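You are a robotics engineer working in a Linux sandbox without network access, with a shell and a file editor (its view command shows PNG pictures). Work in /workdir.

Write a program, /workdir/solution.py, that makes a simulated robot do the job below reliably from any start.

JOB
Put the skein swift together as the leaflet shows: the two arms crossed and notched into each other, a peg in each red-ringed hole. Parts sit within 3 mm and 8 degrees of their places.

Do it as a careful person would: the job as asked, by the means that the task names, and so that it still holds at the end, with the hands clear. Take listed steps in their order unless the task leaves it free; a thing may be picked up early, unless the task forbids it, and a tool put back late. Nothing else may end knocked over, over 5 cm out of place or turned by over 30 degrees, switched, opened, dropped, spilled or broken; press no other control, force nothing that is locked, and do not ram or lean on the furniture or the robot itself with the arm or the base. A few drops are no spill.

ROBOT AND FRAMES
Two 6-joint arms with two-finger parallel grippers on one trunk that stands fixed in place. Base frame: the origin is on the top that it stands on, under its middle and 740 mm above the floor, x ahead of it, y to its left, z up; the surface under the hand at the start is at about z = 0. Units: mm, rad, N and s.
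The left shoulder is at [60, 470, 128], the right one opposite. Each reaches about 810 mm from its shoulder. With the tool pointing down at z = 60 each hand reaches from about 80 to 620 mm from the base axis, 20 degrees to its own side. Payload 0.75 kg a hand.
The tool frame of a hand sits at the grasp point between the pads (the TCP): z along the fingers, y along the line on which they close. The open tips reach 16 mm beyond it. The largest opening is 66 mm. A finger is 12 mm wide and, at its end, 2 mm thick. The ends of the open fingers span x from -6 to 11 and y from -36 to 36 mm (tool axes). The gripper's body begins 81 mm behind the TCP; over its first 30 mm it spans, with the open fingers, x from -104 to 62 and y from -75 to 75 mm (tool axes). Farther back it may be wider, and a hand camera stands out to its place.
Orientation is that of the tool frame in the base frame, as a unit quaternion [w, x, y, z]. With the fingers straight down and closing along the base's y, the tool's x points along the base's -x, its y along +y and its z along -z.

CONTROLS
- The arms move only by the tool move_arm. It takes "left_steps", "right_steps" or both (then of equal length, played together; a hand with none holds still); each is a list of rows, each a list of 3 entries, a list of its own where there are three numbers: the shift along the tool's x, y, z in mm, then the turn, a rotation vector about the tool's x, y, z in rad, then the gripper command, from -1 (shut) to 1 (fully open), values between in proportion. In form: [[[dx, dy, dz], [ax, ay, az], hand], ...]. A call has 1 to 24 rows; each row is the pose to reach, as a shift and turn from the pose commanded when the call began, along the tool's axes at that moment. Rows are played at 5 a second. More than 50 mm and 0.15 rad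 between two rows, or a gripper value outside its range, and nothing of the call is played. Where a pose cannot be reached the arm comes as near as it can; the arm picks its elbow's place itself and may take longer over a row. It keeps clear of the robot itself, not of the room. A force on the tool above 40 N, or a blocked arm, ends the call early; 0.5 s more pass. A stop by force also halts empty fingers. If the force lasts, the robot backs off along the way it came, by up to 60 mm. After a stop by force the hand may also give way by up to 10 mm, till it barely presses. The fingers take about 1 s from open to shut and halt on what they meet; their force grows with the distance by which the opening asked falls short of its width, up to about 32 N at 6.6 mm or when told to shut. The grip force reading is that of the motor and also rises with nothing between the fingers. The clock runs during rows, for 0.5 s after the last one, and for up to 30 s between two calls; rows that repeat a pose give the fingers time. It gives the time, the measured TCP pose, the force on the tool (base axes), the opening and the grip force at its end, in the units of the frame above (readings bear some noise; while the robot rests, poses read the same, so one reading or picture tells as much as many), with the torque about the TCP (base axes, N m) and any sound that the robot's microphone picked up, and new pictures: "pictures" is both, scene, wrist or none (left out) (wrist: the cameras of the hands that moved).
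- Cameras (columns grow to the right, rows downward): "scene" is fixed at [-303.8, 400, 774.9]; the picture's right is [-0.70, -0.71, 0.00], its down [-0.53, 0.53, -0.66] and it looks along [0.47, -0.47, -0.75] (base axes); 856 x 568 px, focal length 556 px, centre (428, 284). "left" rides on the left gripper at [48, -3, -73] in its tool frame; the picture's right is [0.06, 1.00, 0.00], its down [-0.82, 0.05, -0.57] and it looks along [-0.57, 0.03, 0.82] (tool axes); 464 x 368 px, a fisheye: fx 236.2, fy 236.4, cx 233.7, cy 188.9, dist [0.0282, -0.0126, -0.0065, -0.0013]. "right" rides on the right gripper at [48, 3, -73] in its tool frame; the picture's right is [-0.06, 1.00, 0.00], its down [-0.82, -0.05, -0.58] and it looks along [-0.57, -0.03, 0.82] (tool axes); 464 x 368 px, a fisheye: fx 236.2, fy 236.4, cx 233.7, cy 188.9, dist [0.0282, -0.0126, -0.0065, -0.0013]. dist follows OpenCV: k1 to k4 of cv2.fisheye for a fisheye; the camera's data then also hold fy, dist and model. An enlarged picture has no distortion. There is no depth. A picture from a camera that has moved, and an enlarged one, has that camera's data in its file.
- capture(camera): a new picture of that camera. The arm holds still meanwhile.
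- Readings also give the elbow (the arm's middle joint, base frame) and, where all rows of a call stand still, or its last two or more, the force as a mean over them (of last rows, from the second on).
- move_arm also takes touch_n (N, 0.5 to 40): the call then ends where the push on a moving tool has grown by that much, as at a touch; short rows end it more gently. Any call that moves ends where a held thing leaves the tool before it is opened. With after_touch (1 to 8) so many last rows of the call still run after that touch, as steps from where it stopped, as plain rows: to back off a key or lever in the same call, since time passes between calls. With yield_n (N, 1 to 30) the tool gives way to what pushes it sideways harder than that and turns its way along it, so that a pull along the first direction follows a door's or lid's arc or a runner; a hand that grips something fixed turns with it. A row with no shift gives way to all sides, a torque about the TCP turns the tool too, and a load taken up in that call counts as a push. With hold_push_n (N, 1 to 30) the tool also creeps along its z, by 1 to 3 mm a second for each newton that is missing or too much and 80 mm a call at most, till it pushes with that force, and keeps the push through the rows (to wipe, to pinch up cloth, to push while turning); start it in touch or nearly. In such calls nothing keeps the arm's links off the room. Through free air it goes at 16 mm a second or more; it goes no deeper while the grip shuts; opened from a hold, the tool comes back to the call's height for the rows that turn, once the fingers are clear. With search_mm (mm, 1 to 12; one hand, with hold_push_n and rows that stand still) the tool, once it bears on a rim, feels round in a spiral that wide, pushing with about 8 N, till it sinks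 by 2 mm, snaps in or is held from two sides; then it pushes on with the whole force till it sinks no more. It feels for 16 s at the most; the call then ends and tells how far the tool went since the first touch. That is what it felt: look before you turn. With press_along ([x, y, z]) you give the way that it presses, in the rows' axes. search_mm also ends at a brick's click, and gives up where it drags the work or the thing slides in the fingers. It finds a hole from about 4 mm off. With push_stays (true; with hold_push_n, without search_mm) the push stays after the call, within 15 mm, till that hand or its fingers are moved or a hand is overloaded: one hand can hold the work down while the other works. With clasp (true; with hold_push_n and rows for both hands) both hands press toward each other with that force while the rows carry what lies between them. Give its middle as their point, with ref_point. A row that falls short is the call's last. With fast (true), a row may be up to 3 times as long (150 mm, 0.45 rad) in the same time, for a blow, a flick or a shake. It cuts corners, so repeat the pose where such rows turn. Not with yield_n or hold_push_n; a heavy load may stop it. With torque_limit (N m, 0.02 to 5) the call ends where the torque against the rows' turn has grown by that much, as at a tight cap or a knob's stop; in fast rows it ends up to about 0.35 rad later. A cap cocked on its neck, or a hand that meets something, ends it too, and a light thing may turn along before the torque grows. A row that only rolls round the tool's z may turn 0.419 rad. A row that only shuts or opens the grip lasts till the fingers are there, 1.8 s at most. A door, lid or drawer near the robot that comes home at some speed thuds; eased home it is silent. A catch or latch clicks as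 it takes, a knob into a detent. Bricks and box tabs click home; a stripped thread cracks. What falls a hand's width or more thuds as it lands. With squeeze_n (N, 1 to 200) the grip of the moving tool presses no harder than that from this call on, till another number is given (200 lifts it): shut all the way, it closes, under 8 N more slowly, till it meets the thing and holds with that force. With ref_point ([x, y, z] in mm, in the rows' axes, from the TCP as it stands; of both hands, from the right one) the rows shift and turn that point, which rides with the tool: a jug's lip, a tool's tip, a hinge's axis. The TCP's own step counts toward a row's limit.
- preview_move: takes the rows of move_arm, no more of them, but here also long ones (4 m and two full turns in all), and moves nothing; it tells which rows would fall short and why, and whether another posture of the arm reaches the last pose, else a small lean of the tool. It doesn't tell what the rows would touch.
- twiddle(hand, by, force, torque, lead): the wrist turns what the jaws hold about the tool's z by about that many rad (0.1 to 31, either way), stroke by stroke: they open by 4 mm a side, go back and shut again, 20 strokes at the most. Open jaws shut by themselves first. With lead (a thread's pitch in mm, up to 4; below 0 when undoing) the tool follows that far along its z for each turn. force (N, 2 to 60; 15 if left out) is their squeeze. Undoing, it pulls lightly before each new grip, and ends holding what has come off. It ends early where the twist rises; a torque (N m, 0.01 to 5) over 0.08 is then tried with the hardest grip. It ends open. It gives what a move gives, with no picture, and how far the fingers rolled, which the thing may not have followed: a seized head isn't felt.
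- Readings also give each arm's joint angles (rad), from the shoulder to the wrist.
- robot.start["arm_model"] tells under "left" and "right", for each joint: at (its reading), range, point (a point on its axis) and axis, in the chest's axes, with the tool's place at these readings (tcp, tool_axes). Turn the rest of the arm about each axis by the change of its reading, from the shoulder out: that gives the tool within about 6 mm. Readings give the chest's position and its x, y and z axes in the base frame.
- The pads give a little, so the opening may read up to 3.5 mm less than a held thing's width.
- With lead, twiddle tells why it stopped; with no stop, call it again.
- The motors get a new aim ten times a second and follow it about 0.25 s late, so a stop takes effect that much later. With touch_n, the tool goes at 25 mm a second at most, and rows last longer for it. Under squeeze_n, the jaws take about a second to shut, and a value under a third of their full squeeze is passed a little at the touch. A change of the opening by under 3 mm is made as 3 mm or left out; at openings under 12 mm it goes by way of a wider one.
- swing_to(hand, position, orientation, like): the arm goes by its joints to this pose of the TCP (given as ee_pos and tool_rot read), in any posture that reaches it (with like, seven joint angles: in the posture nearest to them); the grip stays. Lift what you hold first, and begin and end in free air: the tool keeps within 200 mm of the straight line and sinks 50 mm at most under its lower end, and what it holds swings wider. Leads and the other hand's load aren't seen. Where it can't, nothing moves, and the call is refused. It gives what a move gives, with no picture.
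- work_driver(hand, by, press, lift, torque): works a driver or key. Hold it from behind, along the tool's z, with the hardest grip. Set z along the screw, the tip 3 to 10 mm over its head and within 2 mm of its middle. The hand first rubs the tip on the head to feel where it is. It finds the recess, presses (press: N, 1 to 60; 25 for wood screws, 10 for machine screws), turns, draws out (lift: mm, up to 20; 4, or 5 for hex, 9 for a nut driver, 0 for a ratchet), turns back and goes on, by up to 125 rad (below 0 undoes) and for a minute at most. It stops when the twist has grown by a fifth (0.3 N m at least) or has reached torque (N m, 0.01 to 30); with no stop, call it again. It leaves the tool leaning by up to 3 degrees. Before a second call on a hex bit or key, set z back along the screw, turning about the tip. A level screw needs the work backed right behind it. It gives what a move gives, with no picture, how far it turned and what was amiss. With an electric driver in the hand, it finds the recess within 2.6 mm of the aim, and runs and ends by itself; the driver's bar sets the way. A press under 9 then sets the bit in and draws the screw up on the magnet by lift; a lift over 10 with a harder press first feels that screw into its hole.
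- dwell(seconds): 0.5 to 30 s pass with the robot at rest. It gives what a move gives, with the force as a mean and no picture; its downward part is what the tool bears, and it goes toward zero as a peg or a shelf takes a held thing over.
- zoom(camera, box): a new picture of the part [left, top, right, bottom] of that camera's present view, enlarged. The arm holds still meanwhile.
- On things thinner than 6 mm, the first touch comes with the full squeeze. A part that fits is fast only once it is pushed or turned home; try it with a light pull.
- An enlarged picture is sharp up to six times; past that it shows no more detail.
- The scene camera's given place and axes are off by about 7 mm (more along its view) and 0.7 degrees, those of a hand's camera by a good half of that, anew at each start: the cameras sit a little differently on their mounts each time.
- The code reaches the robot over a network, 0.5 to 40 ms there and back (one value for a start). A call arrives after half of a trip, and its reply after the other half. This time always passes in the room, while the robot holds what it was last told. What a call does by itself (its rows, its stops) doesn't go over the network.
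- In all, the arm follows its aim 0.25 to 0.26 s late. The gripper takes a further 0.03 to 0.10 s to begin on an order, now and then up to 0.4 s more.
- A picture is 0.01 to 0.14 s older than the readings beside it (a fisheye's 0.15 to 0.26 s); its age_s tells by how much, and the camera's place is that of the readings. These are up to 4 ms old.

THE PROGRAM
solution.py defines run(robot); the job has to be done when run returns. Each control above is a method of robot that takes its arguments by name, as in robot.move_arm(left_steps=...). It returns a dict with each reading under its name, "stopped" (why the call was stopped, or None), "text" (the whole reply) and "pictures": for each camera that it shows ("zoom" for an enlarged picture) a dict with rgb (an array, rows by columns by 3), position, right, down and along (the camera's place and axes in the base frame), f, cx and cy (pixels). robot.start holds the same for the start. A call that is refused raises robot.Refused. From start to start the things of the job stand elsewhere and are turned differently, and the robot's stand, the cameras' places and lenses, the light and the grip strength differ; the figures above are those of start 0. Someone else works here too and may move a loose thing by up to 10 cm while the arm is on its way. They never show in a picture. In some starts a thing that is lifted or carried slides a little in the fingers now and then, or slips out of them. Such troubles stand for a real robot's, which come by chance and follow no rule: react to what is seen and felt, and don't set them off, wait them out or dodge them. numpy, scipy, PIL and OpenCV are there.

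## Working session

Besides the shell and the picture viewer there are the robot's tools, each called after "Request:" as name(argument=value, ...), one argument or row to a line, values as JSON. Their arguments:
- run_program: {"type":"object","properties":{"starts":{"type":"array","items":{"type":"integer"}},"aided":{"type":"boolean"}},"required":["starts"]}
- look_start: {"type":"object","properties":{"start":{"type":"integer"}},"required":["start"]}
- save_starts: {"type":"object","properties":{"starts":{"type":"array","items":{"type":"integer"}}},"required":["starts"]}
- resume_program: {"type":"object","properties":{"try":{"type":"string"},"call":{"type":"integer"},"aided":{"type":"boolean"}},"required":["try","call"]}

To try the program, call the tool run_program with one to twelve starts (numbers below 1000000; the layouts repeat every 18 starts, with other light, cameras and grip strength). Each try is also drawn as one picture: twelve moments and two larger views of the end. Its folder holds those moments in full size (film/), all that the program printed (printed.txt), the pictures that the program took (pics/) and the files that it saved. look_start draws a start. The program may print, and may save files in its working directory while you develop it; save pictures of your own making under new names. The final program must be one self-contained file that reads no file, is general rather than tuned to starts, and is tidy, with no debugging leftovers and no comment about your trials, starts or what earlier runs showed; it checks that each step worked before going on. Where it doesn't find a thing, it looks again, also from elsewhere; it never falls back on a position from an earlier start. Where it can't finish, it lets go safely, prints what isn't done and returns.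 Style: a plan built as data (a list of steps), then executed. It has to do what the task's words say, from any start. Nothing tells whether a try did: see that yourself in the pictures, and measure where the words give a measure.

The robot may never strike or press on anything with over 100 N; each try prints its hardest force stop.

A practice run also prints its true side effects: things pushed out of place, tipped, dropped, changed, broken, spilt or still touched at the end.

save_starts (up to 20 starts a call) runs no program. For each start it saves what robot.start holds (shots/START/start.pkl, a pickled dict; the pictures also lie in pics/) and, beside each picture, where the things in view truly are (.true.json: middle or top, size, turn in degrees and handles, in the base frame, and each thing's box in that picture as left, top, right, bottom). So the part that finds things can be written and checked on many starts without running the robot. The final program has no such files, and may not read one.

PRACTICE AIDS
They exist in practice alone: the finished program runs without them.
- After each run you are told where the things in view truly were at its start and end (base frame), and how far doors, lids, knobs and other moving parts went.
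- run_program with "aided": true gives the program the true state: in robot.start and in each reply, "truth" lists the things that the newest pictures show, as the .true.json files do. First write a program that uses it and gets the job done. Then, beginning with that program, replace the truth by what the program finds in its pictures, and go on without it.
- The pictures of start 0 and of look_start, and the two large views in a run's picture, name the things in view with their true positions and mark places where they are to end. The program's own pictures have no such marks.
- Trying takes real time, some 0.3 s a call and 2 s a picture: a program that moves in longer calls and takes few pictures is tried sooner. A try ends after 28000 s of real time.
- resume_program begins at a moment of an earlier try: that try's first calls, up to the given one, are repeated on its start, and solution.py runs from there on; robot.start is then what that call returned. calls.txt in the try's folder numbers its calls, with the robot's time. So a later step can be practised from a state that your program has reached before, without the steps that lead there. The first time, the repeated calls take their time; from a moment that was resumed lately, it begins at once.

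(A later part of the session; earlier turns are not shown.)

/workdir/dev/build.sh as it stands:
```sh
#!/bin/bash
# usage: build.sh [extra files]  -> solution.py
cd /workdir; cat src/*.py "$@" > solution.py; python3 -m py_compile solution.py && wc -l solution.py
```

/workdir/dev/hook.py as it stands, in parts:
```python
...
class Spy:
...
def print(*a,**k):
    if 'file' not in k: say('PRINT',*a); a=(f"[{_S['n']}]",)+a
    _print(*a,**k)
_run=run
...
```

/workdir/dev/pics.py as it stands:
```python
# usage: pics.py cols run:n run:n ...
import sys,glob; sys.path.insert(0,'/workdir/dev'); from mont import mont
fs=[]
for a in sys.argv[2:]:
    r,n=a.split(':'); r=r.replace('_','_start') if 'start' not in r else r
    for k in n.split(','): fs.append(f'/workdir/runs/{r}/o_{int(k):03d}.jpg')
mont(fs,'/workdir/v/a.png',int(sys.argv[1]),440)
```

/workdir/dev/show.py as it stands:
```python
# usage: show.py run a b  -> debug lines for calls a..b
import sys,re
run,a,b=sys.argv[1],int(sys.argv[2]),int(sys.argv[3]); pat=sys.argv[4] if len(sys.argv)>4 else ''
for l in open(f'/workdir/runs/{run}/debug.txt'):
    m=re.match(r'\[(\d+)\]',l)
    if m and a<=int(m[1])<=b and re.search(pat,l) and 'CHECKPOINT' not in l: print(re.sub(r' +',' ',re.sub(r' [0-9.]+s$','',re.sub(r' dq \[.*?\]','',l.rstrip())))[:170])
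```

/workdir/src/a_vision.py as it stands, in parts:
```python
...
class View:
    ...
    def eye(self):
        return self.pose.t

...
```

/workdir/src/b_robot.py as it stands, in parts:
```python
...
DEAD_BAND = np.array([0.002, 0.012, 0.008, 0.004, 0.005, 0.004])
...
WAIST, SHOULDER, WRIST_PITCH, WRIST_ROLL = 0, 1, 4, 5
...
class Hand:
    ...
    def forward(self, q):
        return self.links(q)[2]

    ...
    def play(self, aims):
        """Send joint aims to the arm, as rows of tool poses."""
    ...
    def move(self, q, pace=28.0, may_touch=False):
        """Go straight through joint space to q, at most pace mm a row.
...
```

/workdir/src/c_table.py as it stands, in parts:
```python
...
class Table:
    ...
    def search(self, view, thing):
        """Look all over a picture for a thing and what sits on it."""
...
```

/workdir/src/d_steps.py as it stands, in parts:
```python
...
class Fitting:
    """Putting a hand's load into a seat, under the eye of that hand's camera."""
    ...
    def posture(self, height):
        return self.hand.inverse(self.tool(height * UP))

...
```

```bash
cd /workdir && python3 dev/pics.py 3 016_10:101,134,027,060,093,148 2>&1 | tail -1;  python3 dev/show.py 016_start5 200 246 'move' >/dev/null; grep -E "^\[(20[4-9]|21[0-9]|22[0-9]|23[0-2])\] (move|watch)" runs/016_start5/debug.txt | sed 's/right //; s/ w 1.*//; s/  */ /g' | cut -c1-150; grep -E "^\[(19[0-9]|20[0-3])\] route" runs/016_start5/debug.txt
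```

```text
[204] move tcp [272.6 1.5 151.6] err [-0.5 -0. -2.3] dq [ 0.3 5.6 -2.8 1.8 5.4 -3.5] F [-3.9, -10.4, -0.9]
[205] watch MISS [-0.5 -0.1 25.3] yaw 30.9 tilt [0.3 0.6] 0.1s
[206] move tcp [273.2 0.9 144.6] err [ 0.2 0.1 -2. ] dq [-0.7 5.7 -3.5 1.5 4.3 3.5] F [3.4, 6.6, 3.1]
[207] watch MISS [ 0.1 -0.1 18.1] yaw 29.8 tilt [0.3 0.4] 0.2s
[208] move tcp [273.2 0.9 144.6] err [-0.6 -0.8 -0.3] dq [ 0.3 -0.6 0.7 0.4 4.3 1.9] F [4.6, 7.2, 1.7]
[209] move tcp [273.2 0.9 144.6] err [-0.6 -0.7 -0.4] dq [0.6 0. 0. 0. 5. 0. ] F [1.2, 1.1, -2.0]
[210] move tcp [273.2 0.9 144.6] err [-0.6 -0.7 -0.4] dq [0.6 0. 0. 0. 5. 0. ] F [0.6, 0.8, -1.2]
[211] move tcp [273.3 2.5 145.2] err [-0.5 0.9 0.2] dq [ 1.2 -0.2 0.4 1. -3.8 -0.8] F [2.3, 6.4, 1.6]
[212] watch MISS [ 0.6 2.2 18.7] yaw 29.9 tilt [0.2 0. ] 0.2s
[213] move tcp [273.2 -0.2 141.9] err [-0.5 -1.6 -2.9] dq [ 0.3 1. 6.5 -2. 0.6 -0.6] F [3.7, 7.2, 0.8]
[214] move tcp [273.4 0.2 142.1] err [-0. -1.1 -0.3] dq [ 0.4 -0.4 0.7 -3.4 4.4 2.4] F [0.3, 0.7, -1.4]
[215] move tcp [271.4 2.6 142.9] err [-1.8 1.2 0.4] dq [ 3.5 -0.1 -0.8 1.7 -1.1 -1.6] F [0.3, 1.0, -2.6]
[216] move tcp [274.3 -0.5 142.2] err [ 0.9 -1.8 -0.6] dq [-3.4 0. 0.3 1. 6.4 -2.5] F [0.6, 0.0, -2.6]
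[217] move tcp [274.6 -0.2 136.6] err [0.3 0.1 2.6] dq [-1.3 -5.2 0.7 2.6 -2.5 -1.4] F [-0.9, -1.3, 3.6]
[218] watch MISS [ 0.8 -2. 13.3] yaw 30.0 tilt [0.5 1. ] 0.2s
[219] move tcp [274.2 0.6 145.4] err [-0.8 0.6 -6.1] dq [-0.1 8.4 6.2 5.9 -8.1 -8.6] F [-0.3, 2.4, -4.3]
[220] watch MISS [-0.6 -0.3 19.1] yaw 31.1 tilt [1. 1.5] 0.2s
[221] move tcp [275.3 0.2 141.6] err [ 1.4 1. -4.8] dq [-2.8 9.5 1.3 2.7 -8.9 -6.6] F [5.8, 12.8, 0.4]
[222] watch MISS [ 1.4 0.8 14.8] yaw 30.2 tilt [0.1 0.1] 0.2s
[223] move tcp [274.9 0.4 142.1] err [ 1.2 -0.8 0.7] dq [-2.3 -1.4 -0.4 -1.1 2.1 2.4] F [4.8, 9.4, -1.9]
[224] move tcp [273.4 0.7 142. ] err [-0.3 -0.5 -0.3] dq [ 0.9 -0.9 1.9 -2.2 0.6 7.2] F [2.1, 4.3, -3.2]
[225] move tcp [273.3 1.2 142.1] err [-0.4 0.1 -0.1] dq [ 2. -0.6 1.4 -3.6 -1.5 2.2] F [2.0, 5.6, -2.3]
[226] watch MISS [-0.1 2.2 15.5] yaw 30.0 tilt [0. 0.1] 0.2s
[227] move tcp [273. 0.4 142.2] err [-0.6 -0.7 0.2] dq [ 0.4 -3.2 4.4 0.5 -1.3 0.2] F [5.4, 13.9, 0.2]
[228] move tcp [273.6 0.4 142.3] err [ 0. -0.5 -0.1] dq [ 0.9 0.5 -1. -3.8 3.6 3.5] F [2.3, 2.7, -3.5]
[229] move tcp [273.6 0.4 142.4] err [ 0.2 -0.6 -0.1] dq [-0.7 -0.1 -0.2 0. 2.8 -0. ] F [0.7, -0.1, -3.7]
[230] move tcp [274.2 1.8 144.9] err [0.8 0.8 2.3] dq [-0.5 -0.9 -5.3 -0.8 1.3 -0.3] F [-0.3, -0.9, -4.5]
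[231] move tcp [273.7 2.9 136.8] err [-0.5 0.9 1.8] dq [ 0.4 -3.6 0.9 3.5 -4.5 -8.1] F [-0.3, 0.9, 5.1]
[232] watch MISS [-0.2 2.9 13.4] yaw 30.4 tilt [0.2 0.6] 0.2s
[198] route right 3 -> [ 1.1  0.3  1.5 -0.   1.1  0. ] 0.5s
```

View /workdir/v/a.png

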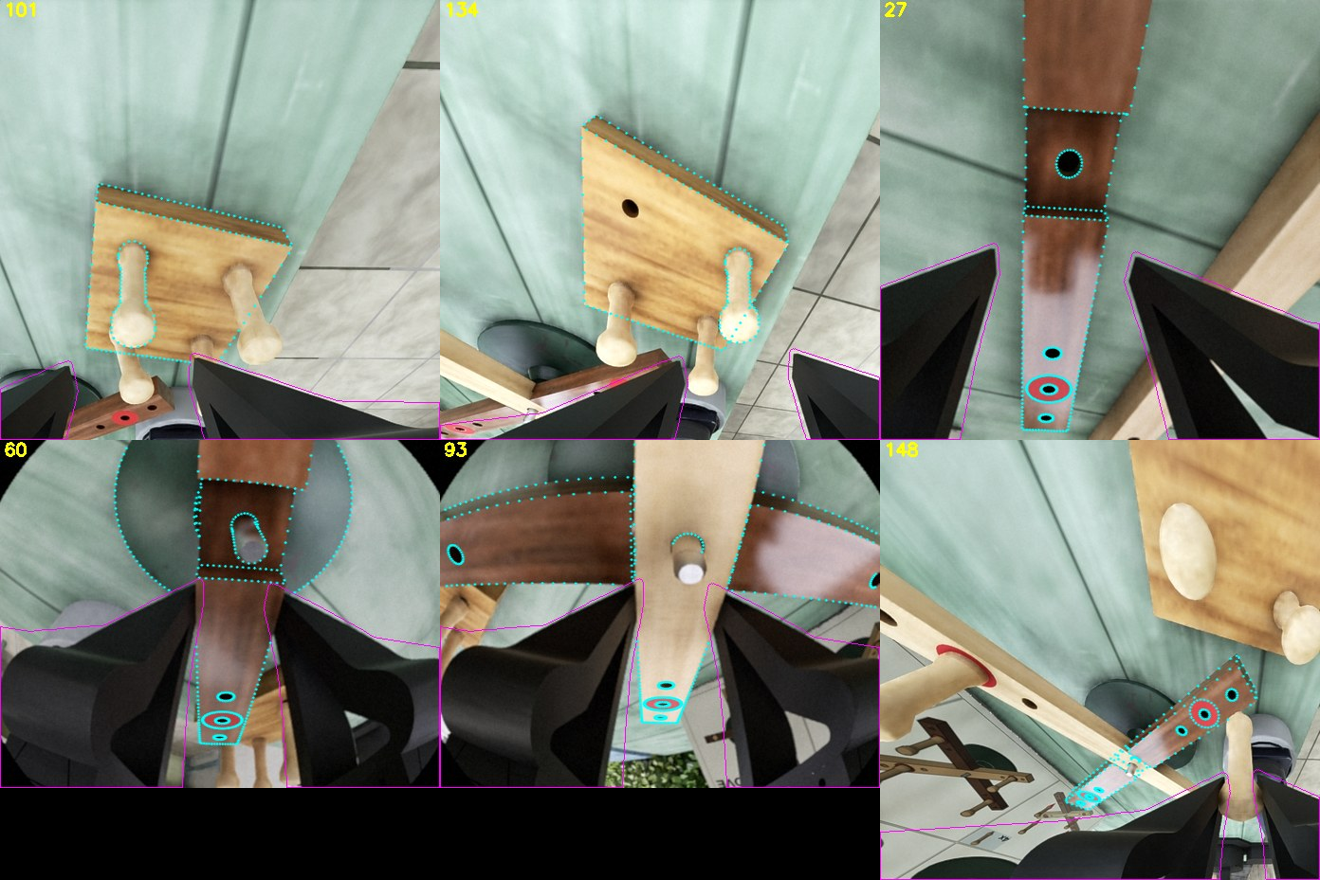

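```bash
cd /workdir && cat > dev/st.py <<'E'
# usage: st.py runprefix -> one line per try: landings (miss after the plunge) and what followed
import sys,re,glob,numpy as np
for r in sorted(glob.glob(f'/workdir/runs/{sys.argv[1]}_start*'),key=lambda x:int(x.split('start')[1])):
    o='';seq=[];last=None;stirs=0;land=None
    for l in open(r+'/debug.txt'):
        if '] choose ' in l: o+=' | '+re.search(r'choose (.)\w+ (\w)',l)[1]+':'
        m=re.search(r'MISS \[(.*?)\]',l)
        if m: last=np.array(m[1].split(),float)
        if '] stir' in l:
            if not stirs: land=last
            stirs+=1
        m=re.search(r'\] enter (\w)',l)
        if m:
            L=land if stirs else last; o+=f" {np.hypot(*L[:2]):.1f}{'s'*stirs}{'+' if m[1]=='T' else '-'}"; stirs=0
        m=re.search(r'\] lower (\w)',l)
        if m: o+=('L'*stirs)+('' if m[1]=='T' else 'X'); stirs=0
        if '] holds False' in l: o+='?'
    print(r.split('start')[1],o)
E
python3 dev/st.py 016; python3 dev/show.py 016_start10 31 40 'move|route'; python3 dev/show.py 016_start10 131 150 'move|route'
```

```text
2  | l: 1.9ss+ | r: 0.9+ | l: 1.9- 3.0- 2.1- 1.5s+ | l: 0.7+ | l: 3.0- 0.6s+ | l: 0.9s+
5  | l: 0.9+ | l: 1.2s+ | r: 1.8- 1.1+ | r: 1.2+ | r: 2.2- 2.9- 1.6- 3.8- | r: 1.1ss+ | r: 0.7+
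6  | r: 1.7ss+ | r: | r: | r: 0.4+ | l: 3.1- 3.0- 0.6+ | l: 2.6- 2.8- 0.9s+ | l: 1.1s+ | l: 0.5s+
7  | l: 0.9+ | l: 0.4s+ | r: 0.7s+ | r: 0.6s+ | r: 0.7+ | r: 0.9+
8  | l: | l: | l: 1.5s+ | l: | l: 0.1s+ | r: 0.3+ | r: 0.9+ | r: 1.5s+ | r: 0.8s+
10  | l: 1.8ss+ | l: 0.8+ | r: 0.7+ | r: 1.8- 1.4s+ | r: | r: 2.4- 0.5+ | r: | r: | r: | r: | r: | r: | r: | r: | r: | r: | r: | r:
11  | l: | l: | l: 0.8+ | l: 0.6+ | r: 0.9+ | r: 0.6+ | r: 0.9+ | r: 1.2+
12  | l: 0.9+ | l: 1.3+ | r: 1.5ss+ | r: 0.8+ | r: 0.5+ | r: 1.0+
13  | r:
16  | r: 0.7+ | r: 0.9s+ | l: 1.0+ | l: 2.7- 3.2- 0.9+ | l: | l: | l: | l: | l: | l: | l: | l: | l: | l: | l: | l:
17 
[31] move left tcp [175.4 239.2 67.5] err [-0.7 -0. 0.8] F [0.7, -1.0, -8.6] w 29.6
[32] route left 1 -> [-1.4 0.8 0.7 -0. 1.6 1.1]
[34] move left tcp [162.7 -73.9 110.2] err [ 2.9 0.6 -4.7] F [-3.4, 21.3, -5.7] w 29.6
[37] move left tcp [131. -33.6 102.7] err [ -1.5 0.1 -10. ] F [3.6, -20.5, 0.1] w 29.6
[39] move left tcp [132.5 -34. 100.1] err [-0.2 0.4 -4. ] F [2.7, -17.1, -0.7] w 29.6
[131] move right tcp [ 219.9 -126.7 182.8] err [ 0.1 -0.3 -4. ] F [0.7, 1.5, -4.7] w 42.4
[132] route right 1 -> [ 1.8 -0.6 2.4 0.1 0.9 -0.1]
[133] move right tcp [ -2.2 -221.5 153.2] err [ 1. -0.5 -1.4] F [-0.8, 7.0, 1.9] w 42.4
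[135] move right tcp [ -5.9 -206.9 112.9] err [ 1.9 -0.4 -1.5] F [0.7, 1.7, 5.5] w 42.4
[136] move right tcp [ -7.6 -208.1 112.4] err [ 0.3 -1.5 -1.7] F [1.0, -3.5, -1.9] w 42.4
[137] move right tcp [ -8.4 -206.9 112.9] err [-0.6 -0.2 -0. ] F [-0.1, -3.8, -1.9] w 42.4
[139] move right tcp [ -10.1 -196.9 88. ] err [-0.1 -0.3 -0.8] F [-1.3, 0.7, 4.4] w 42.4
[142] move right tcp [ -8.5 -196.6 121.2] err [ 1.2 0. -1.5] F [-0.2, 0.9, -6.0] w 18.3
[143] route right 3 -> [ 1.6 -0.2 2. 0. 0.9 -0.1]
[144] move right tcp [ -3.6 -228.7 166.6] err [-0.4 -1.2 -1.3] F [0.7, 0.6, -6.4] w 18.3
[145] move right tcp [ 43.5 -152.7 217.2] err [-3. -1.2 0.4] F [0.8, -6.8, -3.9] w 18.3
[146] move right tcp [ 35.4 -95.3 166.5] err [-1.1 1.5 1.3] F [-0.4, -6.2, 0.1] w 18.3
[149] move right tcp [ 66.4 -76.8 153.4] err [0.4 1.3 0.3] F [-0.1, -8.3, -1.5] w 18.3
```

```bash
cd /workdir && grep -n "CHECKPOINT\|choose " runs/016_start{5,6}/debug.txt | cut -d: -f1,3- | cut -c10-80 | grep -A1 CHECK | grep choose; cat > dev/e8.py <<'E'


def _exp(self):
    hand=self.hand; rng=np.random.default_rng(1); J=[WAIST,WRIST_PITCH]
    hand.move(self.posture(self.seat.entry+30),12.0); hand.move(self.posture(self.seat.entry+22),6.0)
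    tip=self.part.place(self.seat.mate); q0=hand.q.copy()
    P=lambda q: hand.forward(q)(tip)
    lev=np.array([np.linalg.norm(P(q0+1e-3*e)-P(q0))*1e3 for e in np.eye(6)]); print('levers',lev,'lags',hand.lags*1e3)
    def pattern(kind,c):
        if kind=='side': w=np.array([[-1,-1]]*2+[[-.6,-.6],[-.3,-.3],[-.1,-.1],[0,0],[0,0]])*(2*DEAD_BAND[J]+3/lev[J])
        if kind=='spiral': a=np.arange(14)*np.pi/3; w=np.c_[np.cos(a),np.sin(a)]*np.r_[np.linspace(1,0.25,12),0,0][:,None]*(DEAD_BAND[J]+2.5/lev[J])
        if kind=='zig': w=np.array([1,1,-.8,-.8,.6,.6,-.45,-.45,.3,.3,0,0])[:,None]*(DEAD_BAND[J]+2.5/lev[J])
        A=np.tile(hand.aim,(len(w),1)); A[:,J]=c+w; hand.play(A)
    for kind in ('side','spiral','zig','move'):
        c0=(q0-hand.offsets+hand.lags.mean(0))[J]; E=[]; D=[]
        for i in range(8):
            d=rng.uniform(-2,2,2)/lev[J]; q=hand.q; q[J]=q0[J]+d
            if kind=='move': hand.move(q,3.0)
            else: pattern(kind,c0+d)
            E.append((P(hand.q)-P(q))[:2])
            if i%3==1:
                q=hand.q; q[SHOULDER]+=8/lev[1]; hand.move(q,3.0,may_touch=True); q[SHOULDER]=hand.q[SHOULDER]; D.append((P(hand.q)-P(q))[:2])
                hand.move(self.posture(self.seat.entry+30),6.0); hand.move(self.posture(self.seat.entry+22),6.0)
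        E=np.array(E); print(kind,'mean',E.mean(0),'sd',E.std(0).round(2).tolist(),'seq',np.linalg.norm(np.diff(E,axis=0),axis=1),'drift',np.array(D).round(1).tolist())
    raise SystemExit
Fitting.run=_exp
def run(robot):
    try: _run(Spy(robot))
    except SystemExit: pass
E
echo "_RESUME=('016_start5',258)" > dev/resume.py; grep -n CHECKPOINT runs/016_start5/debug.txt | cut -d: -f2 | tr '\n' ' '; grep -n CHECKPOINT runs/016_start6/debug.txt | cut -d: -f2 | tr '\n' ' '; sed -n '255,260p' runs/016_start5/calls.txt | cut -c1-100
```

```text
start5/debug.txt:[23] choose left dark arm seat 0 pick 0.2 total 1.0 le
start5/debug.txt:[58] choose left pale arm seat 1 pick 0.1 total 0.7 le
start5/debug.txt:[95] choose right peg 2 seat 2 pick 0.1 total 0.1 lean
start5/debug.txt:[151] choose right peg 1 seat 4 pick 0.0 total 0.0 lea
start5/debug.txt:[186] choose right peg 3 seat 3 pick 0.5 total 0.7 lea
start5/debug.txt:[258] choose right peg 3 seat 5 pick 0.0 total 0.3 lea
start5/debug.txt:[289] choose right peg 4 seat 3 pick 0.6 total 1.0 lea
start6/debug.txt:[23] choose right dark arm seat 0 pick 0.2 total 0.9 l
start6/debug.txt:[65] choose right pale arm seat 1 pick 0.2 total 1.0 l
start6/debug.txt:[74] choose right pale arm seat 1 pick 2.1 total 3.0 l
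start6/debug.txt:[83] choose right pale arm seat 1 pick 0.2 total 1.0 l
start6/debug.txt:[120] choose left peg 1 seat 4 pick 0.3 total 0.3 lean
start6/debug.txt:[188] choose left peg 2 seat 2 pick 0.3 total 0.4 lean
start6/debug.txt:[245] choose left peg 4 seat 5 pick 0.6 total 0.8 lean
start6/debug.txt:[284] choose left peg 3 seat 3 pick 0.6 total 0.9 lean
[0] CHECKPOINT [23] CHECKPOINT [58] CHECKPOINT [95] CHECKPOINT [151] CHECKPOINT [186] CHECKPOINT [255] CHECKPOINT [258] CHECKPOINT [289] CHECKPOINT [322] CHECKPOINT [333] CHECKPOINT [0] CHECKPOINT [23] CHECKPOINT [65] CHECKPOINT [71] CHECKPOINT [74] CHECKPOINT [80] CHECKPOINT [83] CHECKPOINT [120] CHECKPOINT [188] CHECKPOINT [245] CHECKPOINT [284] CHECKPOINT [324] CHECKPOINT [335] CHECKPOINT 255 353.3 s move_arm
256 354.6 s move_arm
257 356.4 s move_arm
258 358.1 s move_arm
259 358.1 s zoom
260 360.8 s move_arm
```

```bash
cd /workdir && cat > dev/res.sh <<'E'
#!/bin/bash
# usage: res.sh run n [extra files]
cd /workdir; echo "_RESUME=('$1',$2)" > dev/resume.py; shift 2; dev/build.sh dev/hook.py dev/resume.py "$@"
E
chmod +x dev/res.sh; dev/res.sh 016_start5 186 dev/e8.py
```

```text
1728 solution.py
```

Request:
resume_program(
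  try="016_start5",
  call=186,
)

```text
start 5: the program ran to its end; ended at 438 s after 88 calls; force stops 0; side effects: sw peg2 is still touched; picture: runs/017_start5/film.png
truly, at the start (base frame, mm): swift foot middle [166.0, -55.0, 38.0], turned -107.0 degrees; dark arm middle [257.0, 132.0, 10.0], turned -4.0 degrees; pale arm middle [202.0, 267.0, 10.0], turned -11.0 degrees; swift peg middle [49.0, -201.0, 54.0], turned -119.0 degrees; swift peg middle [110.0, -234.0, 54.0], turned -119.0 degrees; swift peg middle [20.0, -253.0, 54.0], turned -119.0 degrees; swift peg middle [82.0, -287.0, 54.0], turned -119.0 degrees; swift leaflet middle [412.0, -163.0, 133.0], turned -103.0 degrees; peg block middle [65.0, -244.0, 12.0], turned -119.0 degrees
truly, at the end (base frame, mm): swift foot middle [166.0, -55.0, 38.0], turned -107.0 degrees; dark arm middle [166.0, -55.0, 52.0], turned 30.0 degrees; pale arm middle [166.0, -55.0, 52.0], turned 120.0 degrees; swift peg middle [225.0, -154.0, 91.0], turned -150.0 degrees; swift peg middle [66.0, -112.0, 92.0], turned -107.0 degrees; swift peg middle [266.0, 3.0, 126.0], turned 167.0 degrees; swift peg middle [82.0, -287.0, 54.0], turned -119.0 degrees; swift leaflet middle [412.0, -163.0, 133.0], turned -103.0 degrees; peg block middle [65.0, -244.0, 12.0], turned -119.0 degrees
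[206] levers [514.4 516.  473.1 254.1 272.7  31.8] lags [[ -3.5 -12.1  -9.7   9.3  -6.   -6.1]
 [  2.3  -1.3   5.1  18.9   2.6   2.7]]
[223] side mean [ 0.2 -0.6] sd [0.67, 1.57] seq [4.8 1.3 0.4 1.3 2.9 1.6 2.7] drift [[-1.5, -0.9], [-0.4, -1.9], [-1.0, -0.6]]
[240] spiral mean [1.  0.1] sd [1.29, 1.32] seq [5.8 0.8 0.7 1.  1.6 1.3 1.2] drift [[0.2, 0.3], [-0.3, -0.1], [0.5, -0.3]]
[257] zig mean [ 0.3 -0.1] sd [0.73, 0.71] seq [1.4 2.5 2.3 1.4 0.7 0.6 0.7] drift [[-0.1, 1.5], [0.4, 1.0], [-0.3, -0.3]]
[274] move mean [0.3 0.1] sd [0.61, 0.62] seq [1.1 0.7 0.8 1.9 1.7 2.  0.9] drift [[-1.6, 0.4], [-0.3, -1.8], [0.6, -0.2]]
```

```bash
cd /workdir && cat > dev/e9.py <<'E'


def _exp(self):
    hand=self.hand; rng=np.random.default_rng(1); J=[WAIST,WRIST_PITCH]
    hand.move(self.posture(self.seat.entry+30),12.0); hand.move(self.posture(self.seat.entry+22),6.0)
    tip=self.part.place(self.seat.mate); q0=hand.q.copy(); a0=hand.aim.copy(); r0=hand.reading.copy()
    print('lag0',(hand.aim-hand.reading)*1e3)
    def show(tag): print(tag,((hand.aim-a0)*1e3)[J],'->',(hand.reading-r0)*1e3)
    for j in (4,0):
        for d in ([2,4,6,8,10,12,14,12,10,8,6,4,2,0,-2,-4,-6] if j==4 else [1,2,3,4,5,6,7,6,5,4,3,2,1,0,-1,-2]):
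            A=hand.aim.copy(); A[j]=a0[j]+d*1e-3; hand.play(np.tile(A,(2,1))); show(j)
    raise SystemExit
Fitting.run=_exp
def run(robot):
    try: _run(Spy(robot))
    except SystemExit: pass
E
dev/res.sh 016_start5 186 dev/e9.py
```

```text
1715 solution.py
```

Request:
resume_program(
  try="016_start5",
  call=186,
)

```text
start 5: the program ran to its end; ended at 328 s after 51 calls; force stops 0; side effects: sw peg2 is still touched; picture: runs/018_start5/film.png
truly, at the start (base frame, mm): swift foot middle [166.0, -55.0, 38.0], turned -107.0 degrees; dark arm middle [257.0, 132.0, 10.0], turned -4.0 degrees; pale arm middle [202.0, 267.0, 10.0], turned -11.0 degrees; swift peg middle [49.0, -201.0, 54.0], turned -119.0 degrees; swift peg middle [110.0, -234.0, 54.0], turned -119.0 degrees; swift peg middle [20.0, -253.0, 54.0], turned -119.0 degrees; swift peg middle [82.0, -287.0, 54.0], turned -119.0 degrees; swift leaflet middle [412.0, -163.0, 133.0], turned -103.0 degrees; peg block middle [65.0, -244.0, 12.0], turned -119.0 degrees
truly, at the end (base frame, mm): swift foot middle [166.0, -55.0, 38.0], turned -107.0 degrees; dark arm middle [166.0, -55.0, 52.0], turned 30.0 degrees; pale arm middle [166.0, -55.0, 52.0], turned 120.0 degrees; swift peg middle [225.0, -154.0, 91.0], turned -150.0 degrees; swift peg middle [66.0, -112.0, 92.0], turned -107.0 degrees; swift peg middle [269.0, 2.0, 123.0], turned 165.0 degrees; swift peg middle [82.0, -287.0, 54.0], turned -118.0 degrees; swift leaflet middle [412.0, -163.0, 133.0], turned -103.0 degrees; peg block middle [65.0, -244.0, 12.0], turned -118.0 degrees
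[204] lag0 [-2.9 -0.4 -0.8 12.2 -5.7 -2.8]
[205] 4 [0. 2.] -> [0. 0. 0. 0. 0. 0.]
[206] 4 [0. 4.] -> [0. 0. 0. 0. 0. 0.]
[207] 4 [0. 6.] -> [-0.3 -0.3  4.4  0.1 -4.2 -0.3]
[208] 4 [0. 8.] -> [ 0.6  2.7  4.3 -6.2  2.6  1.9]
[209] 4 [ 0. 10.] -> [ 0.6  2.7  4.3 -6.2  2.6  1.9]
[210] 4 [ 0. 12.] -> [ 0.6  2.7  4.3 -6.2  2.6  1.9]
[211] 4 [ 0. 14.] -> [-0.2  2.3  4.6 -4.7  7.1  0.6]
[212] 4 [ 0. 12.] -> [-0.2  2.3  4.6 -4.7  7.1  0.6]
[213] 4 [ 0. 10.] -> [ 0.5  1.6  6.  -6.8  7.6  2.1]
[214] 4 [0. 8.] -> [ 0.5  1.6  6.  -6.8  7.6  2.1]
[215] 4 [0. 6.] -> [-0.5  1.5  6.4 -3.9  3.5 -1.8]
[216] 4 [0. 4.] -> [-0.6  2.3  5.  -4.2  4.   0. ]
[217] 4 [0. 2.] -> [-0.6  2.3  5.  -4.2  4.   0. ]
[218] 4 [0. 0.] -> [-0.7  3.2  3.3 -2.9 -0.9 -3.3]
[219] 4 [ 0. -2.] -> [-0.7  3.2  3.3 -2.9 -0.9 -3.3]
[220] 4 [ 0. -4.] -> [-0.6  4.4  4.6 -3.3 -3.6 -1.2]
[221] 4 [ 0. -6.] -> [ 0.3  3.5  5.6 -4.8 -8.   0.3]
[222] 0 [ 1. -6.] -> [ 0.3  3.5  5.6 -4.8 -8.   0.3]
[223] 0 [ 2. -6.] -> [ 0.3  3.5  5.6 -4.8 -8.   0.3]
[224] 0 [ 3. -6.] -> [ 0.3  3.5  5.6 -4.8 -8.   0.3]
[225] 0 [ 4. -6.] -> [ 2.7  3.9  5.4 -5.8 -8.2  2.9]
[226] 0 [ 5. -6.] -> [ 2.7  3.9  5.4 -5.8 -8.2  2.9]
[227] 0 [ 6. -6.] -> [ 3.4  4.9  1.6 -6.1 -8.3  5.6]
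[228] 0 [ 7. -6.] -> [ 3.7  4.8  2.  -3.1 -8.3  4.8]
[229] 0 [ 6. -6.] -> [ 4.   4.7  2.2 -3.2 -8.4  5.1]
[230] 0 [ 5. -6.] -> [ 4.   4.7  2.2 -3.2 -8.4  5.1]
[231] 0 [ 4. -6.] -> [ 4.   4.7  2.2 -3.2 -8.4  5.1]
[232] 0 [ 3. -6.] -> [ 4.   4.7  2.2 -3.2 -8.4  5.1]
[233] 0 [ 2. -6.] -> [ 4.   4.7  2.2 -3.2 -8.4  5.1]
[234] 0 [ 1. -6.] -> [ 4.6  4.9  1.9 -6.3 -8.4  5.1]
[235] 0 [ 0. -6.] -> [ 3.7  4.6  2.3 -4.5 -7.   3.5]
[236] 0 [-1. -6.] -> [-0.7  5.6 -0.2 -4.4 -4.3 -0.9]
[237] 0 [-2. -6.] -> [-1.4  5.7 -0.3 -4.  -4.3 -1.7]
```

```bash
cd /workdir && ls -la . src dev bak && wc -l src/*.py && cat dev/build.sh dev/res.sh
```

```text
.:
total 132
drwxr-xr-x 11 agent agent  4096 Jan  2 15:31 .
drwxr-xr-x 22 root  root   4096 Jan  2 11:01 ..
-rw-r--r--  1 agent agent    43 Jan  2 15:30 .gitignore
drwxr-xr-x  2 agent agent  4096 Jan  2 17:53 __pycache__
drwxr-xr-x  5 agent agent  4096 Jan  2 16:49 bak
drwxr-xr-x  2 agent agent  4096 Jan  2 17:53 dev
drwxr-xr-x  2 agent agent  4096 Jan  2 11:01 pics
drwxr-xr-x 51 agent agent  4096 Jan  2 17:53 runs
drwxr-xr-x 20 agent agent  4096 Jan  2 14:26 shots
-rw-r--r--  1 agent agent 85090 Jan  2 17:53 solution.py
drwxr-xr-x  2 agent agent  4096 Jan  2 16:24 src
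drwxr-xr-x  3 agent agent  4096 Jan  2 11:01 start0
drwxr-xr-x  2 agent agent  4096 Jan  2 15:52 v

bak:
total 20
drwxr-xr-x  5 agent agent 4096 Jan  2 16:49 .
drwxr-xr-x 11 agent agent 4096 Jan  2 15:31 ..
drwxr-xr-x  2 agent agent 4096 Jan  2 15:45 src_1600
drwxr-xr-x  2 agent agent 4096 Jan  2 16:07 src_1610
drwxr-xr-x  2 agent agent 4096 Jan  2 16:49 src_1650

dev:
total 200
drwxr-xr-x  2 agent agent 4096 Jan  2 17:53 .
drwxr-xr-x 11 agent agent 4096 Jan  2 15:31 ..
-rw-r--r--  1 agent agent 1819 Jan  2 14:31 base.py
-rwxr-xr-x  1 agent agent  161 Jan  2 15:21 build.sh
-rw-r--r--  1 agent agent 1148 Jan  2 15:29 d1.py
-rw-r--r--  1 agent agent 1456 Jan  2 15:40 d2.py
-rw-r--r--  1 agent agent  947 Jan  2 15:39 d3.py
-rw-r--r--  1 agent agent 1171 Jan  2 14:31 e1.py
-rw-r--r--  1 agent agent 2795 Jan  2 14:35 e2.py
-rw-r--r--  1 agent agent  846 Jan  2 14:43 e3.py
-rw-r--r--  1 agent agent 2391 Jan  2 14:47 e4.py
-rw-r--r--  1 agent agent 1185 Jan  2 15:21 e5.py
-rw-r--r--  1 agent agent  601 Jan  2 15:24 e6.py
-rw-r--r--  1 agent agent 1606 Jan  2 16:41 e7.py
-rw-r--r--  1 agent agent 1759 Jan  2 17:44 e8.py
-rw-r--r--  1 agent agent  748 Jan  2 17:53 e9.py
-rw-r--r--  1 agent agent 9216 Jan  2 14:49 fits.pkl
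-rw-r--r--  1 agent agent 6238 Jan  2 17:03 hook.py
-rw-r--r--  1 agent agent 1009 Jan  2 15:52 k1.py
-rw-r--r--  1 agent agent 1459 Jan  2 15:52 k2.py
-rw-r--r--  1 agent agent  685 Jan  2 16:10 k3.py
-rw-r--r--  1 agent agent  986 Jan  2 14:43 kin.py
-rw-r--r--  1 agent agent  827 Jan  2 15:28 lib.py
-rw-r--r--  1 agent agent 1050 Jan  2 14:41 m1.py
-rw-r--r--  1 agent agent 1860 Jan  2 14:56 m10.py
-rw-r--r--  1 agent agent 2045 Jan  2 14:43 m2.py
-rw-r--r--  1 agent agent  441 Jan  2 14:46 m3.py
-rw-r--r--  1 agent agent 1049 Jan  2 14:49 m4.py
-rw-r--r--  1 agent agent 3464 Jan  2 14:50 m5.py
-rw-r--r--  1 agent agent 1569 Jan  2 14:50 m6.py
-rw-r--r--  1 agent agent  418 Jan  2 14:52 m7.py
-rw-r--r--  1 agent agent 2630 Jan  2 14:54 m8.py
-rw-r--r--  1 agent agent 1292 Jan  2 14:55 m9.py
-rw-r--r--  1 agent agent  538 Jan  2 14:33 mont.py
-rw-r--r--  1 agent agent  857 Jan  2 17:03 p1.py
-rw-r--r--  1 agent agent 1383 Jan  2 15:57 p2.py
-rw-r--r--  1 agent agent  584 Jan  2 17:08 p3.py
-rw-r--r--  1 agent agent  503 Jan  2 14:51 peg.txt
-rw-r--r--  1 agent agent  343 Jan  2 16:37 pics.py
-rwxr-xr-x  1 agent agent  156 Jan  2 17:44 res.sh
-rw-r--r--  1 agent agent   27 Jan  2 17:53 resume.py
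-rw-r--r--  1 agent agent 2823 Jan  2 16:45 s1.py
-rw-r--r--  1 agent agent 1109 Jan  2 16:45 s2.py
-rw-r--r--  1 agent agent  418 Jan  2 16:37 show.py
-rw-r--r--  1 agent agent  912 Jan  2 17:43 st.py
-rw-r--r--  1 agent agent 1759 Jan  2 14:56 tools.py
-rw-r--r--  1 agent agent 1194 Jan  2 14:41 vis0.py

src:
total 92
drwxr-xr-x  2 agent agent  4096 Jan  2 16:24 .
drwxr-xr-x 11 agent agent  4096 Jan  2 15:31 ..
-rw-r--r--  1 agent agent 26610 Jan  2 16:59 a_vision.py
-rw-r--r--  1 agent agent 10403 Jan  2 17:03 b_robot.py
-rw-r--r--  1 agent agent 20658 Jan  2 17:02 c_table.py
-rw-r--r--  1 agent agent 20406 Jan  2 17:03 d_steps.py
  566 src/a_vision.py
  201 src/b_robot.py
  385 src/c_table.py
  439 src/d_steps.py
 1591 total
#!/bin/bash
# usage: build.sh [extra files]  -> solution.py
cd /workdir; cat src/*.py "$@" > solution.py; python3 -m py_compile solution.py && wc -l solution.py
#!/bin/bash
# usage: res.sh run n [extra files]
cd /workdir; echo "_RESUME=('$1',$2)" > dev/resume.py; shift 2; dev/build.sh dev/hook.py dev/resume.py "$@"
```

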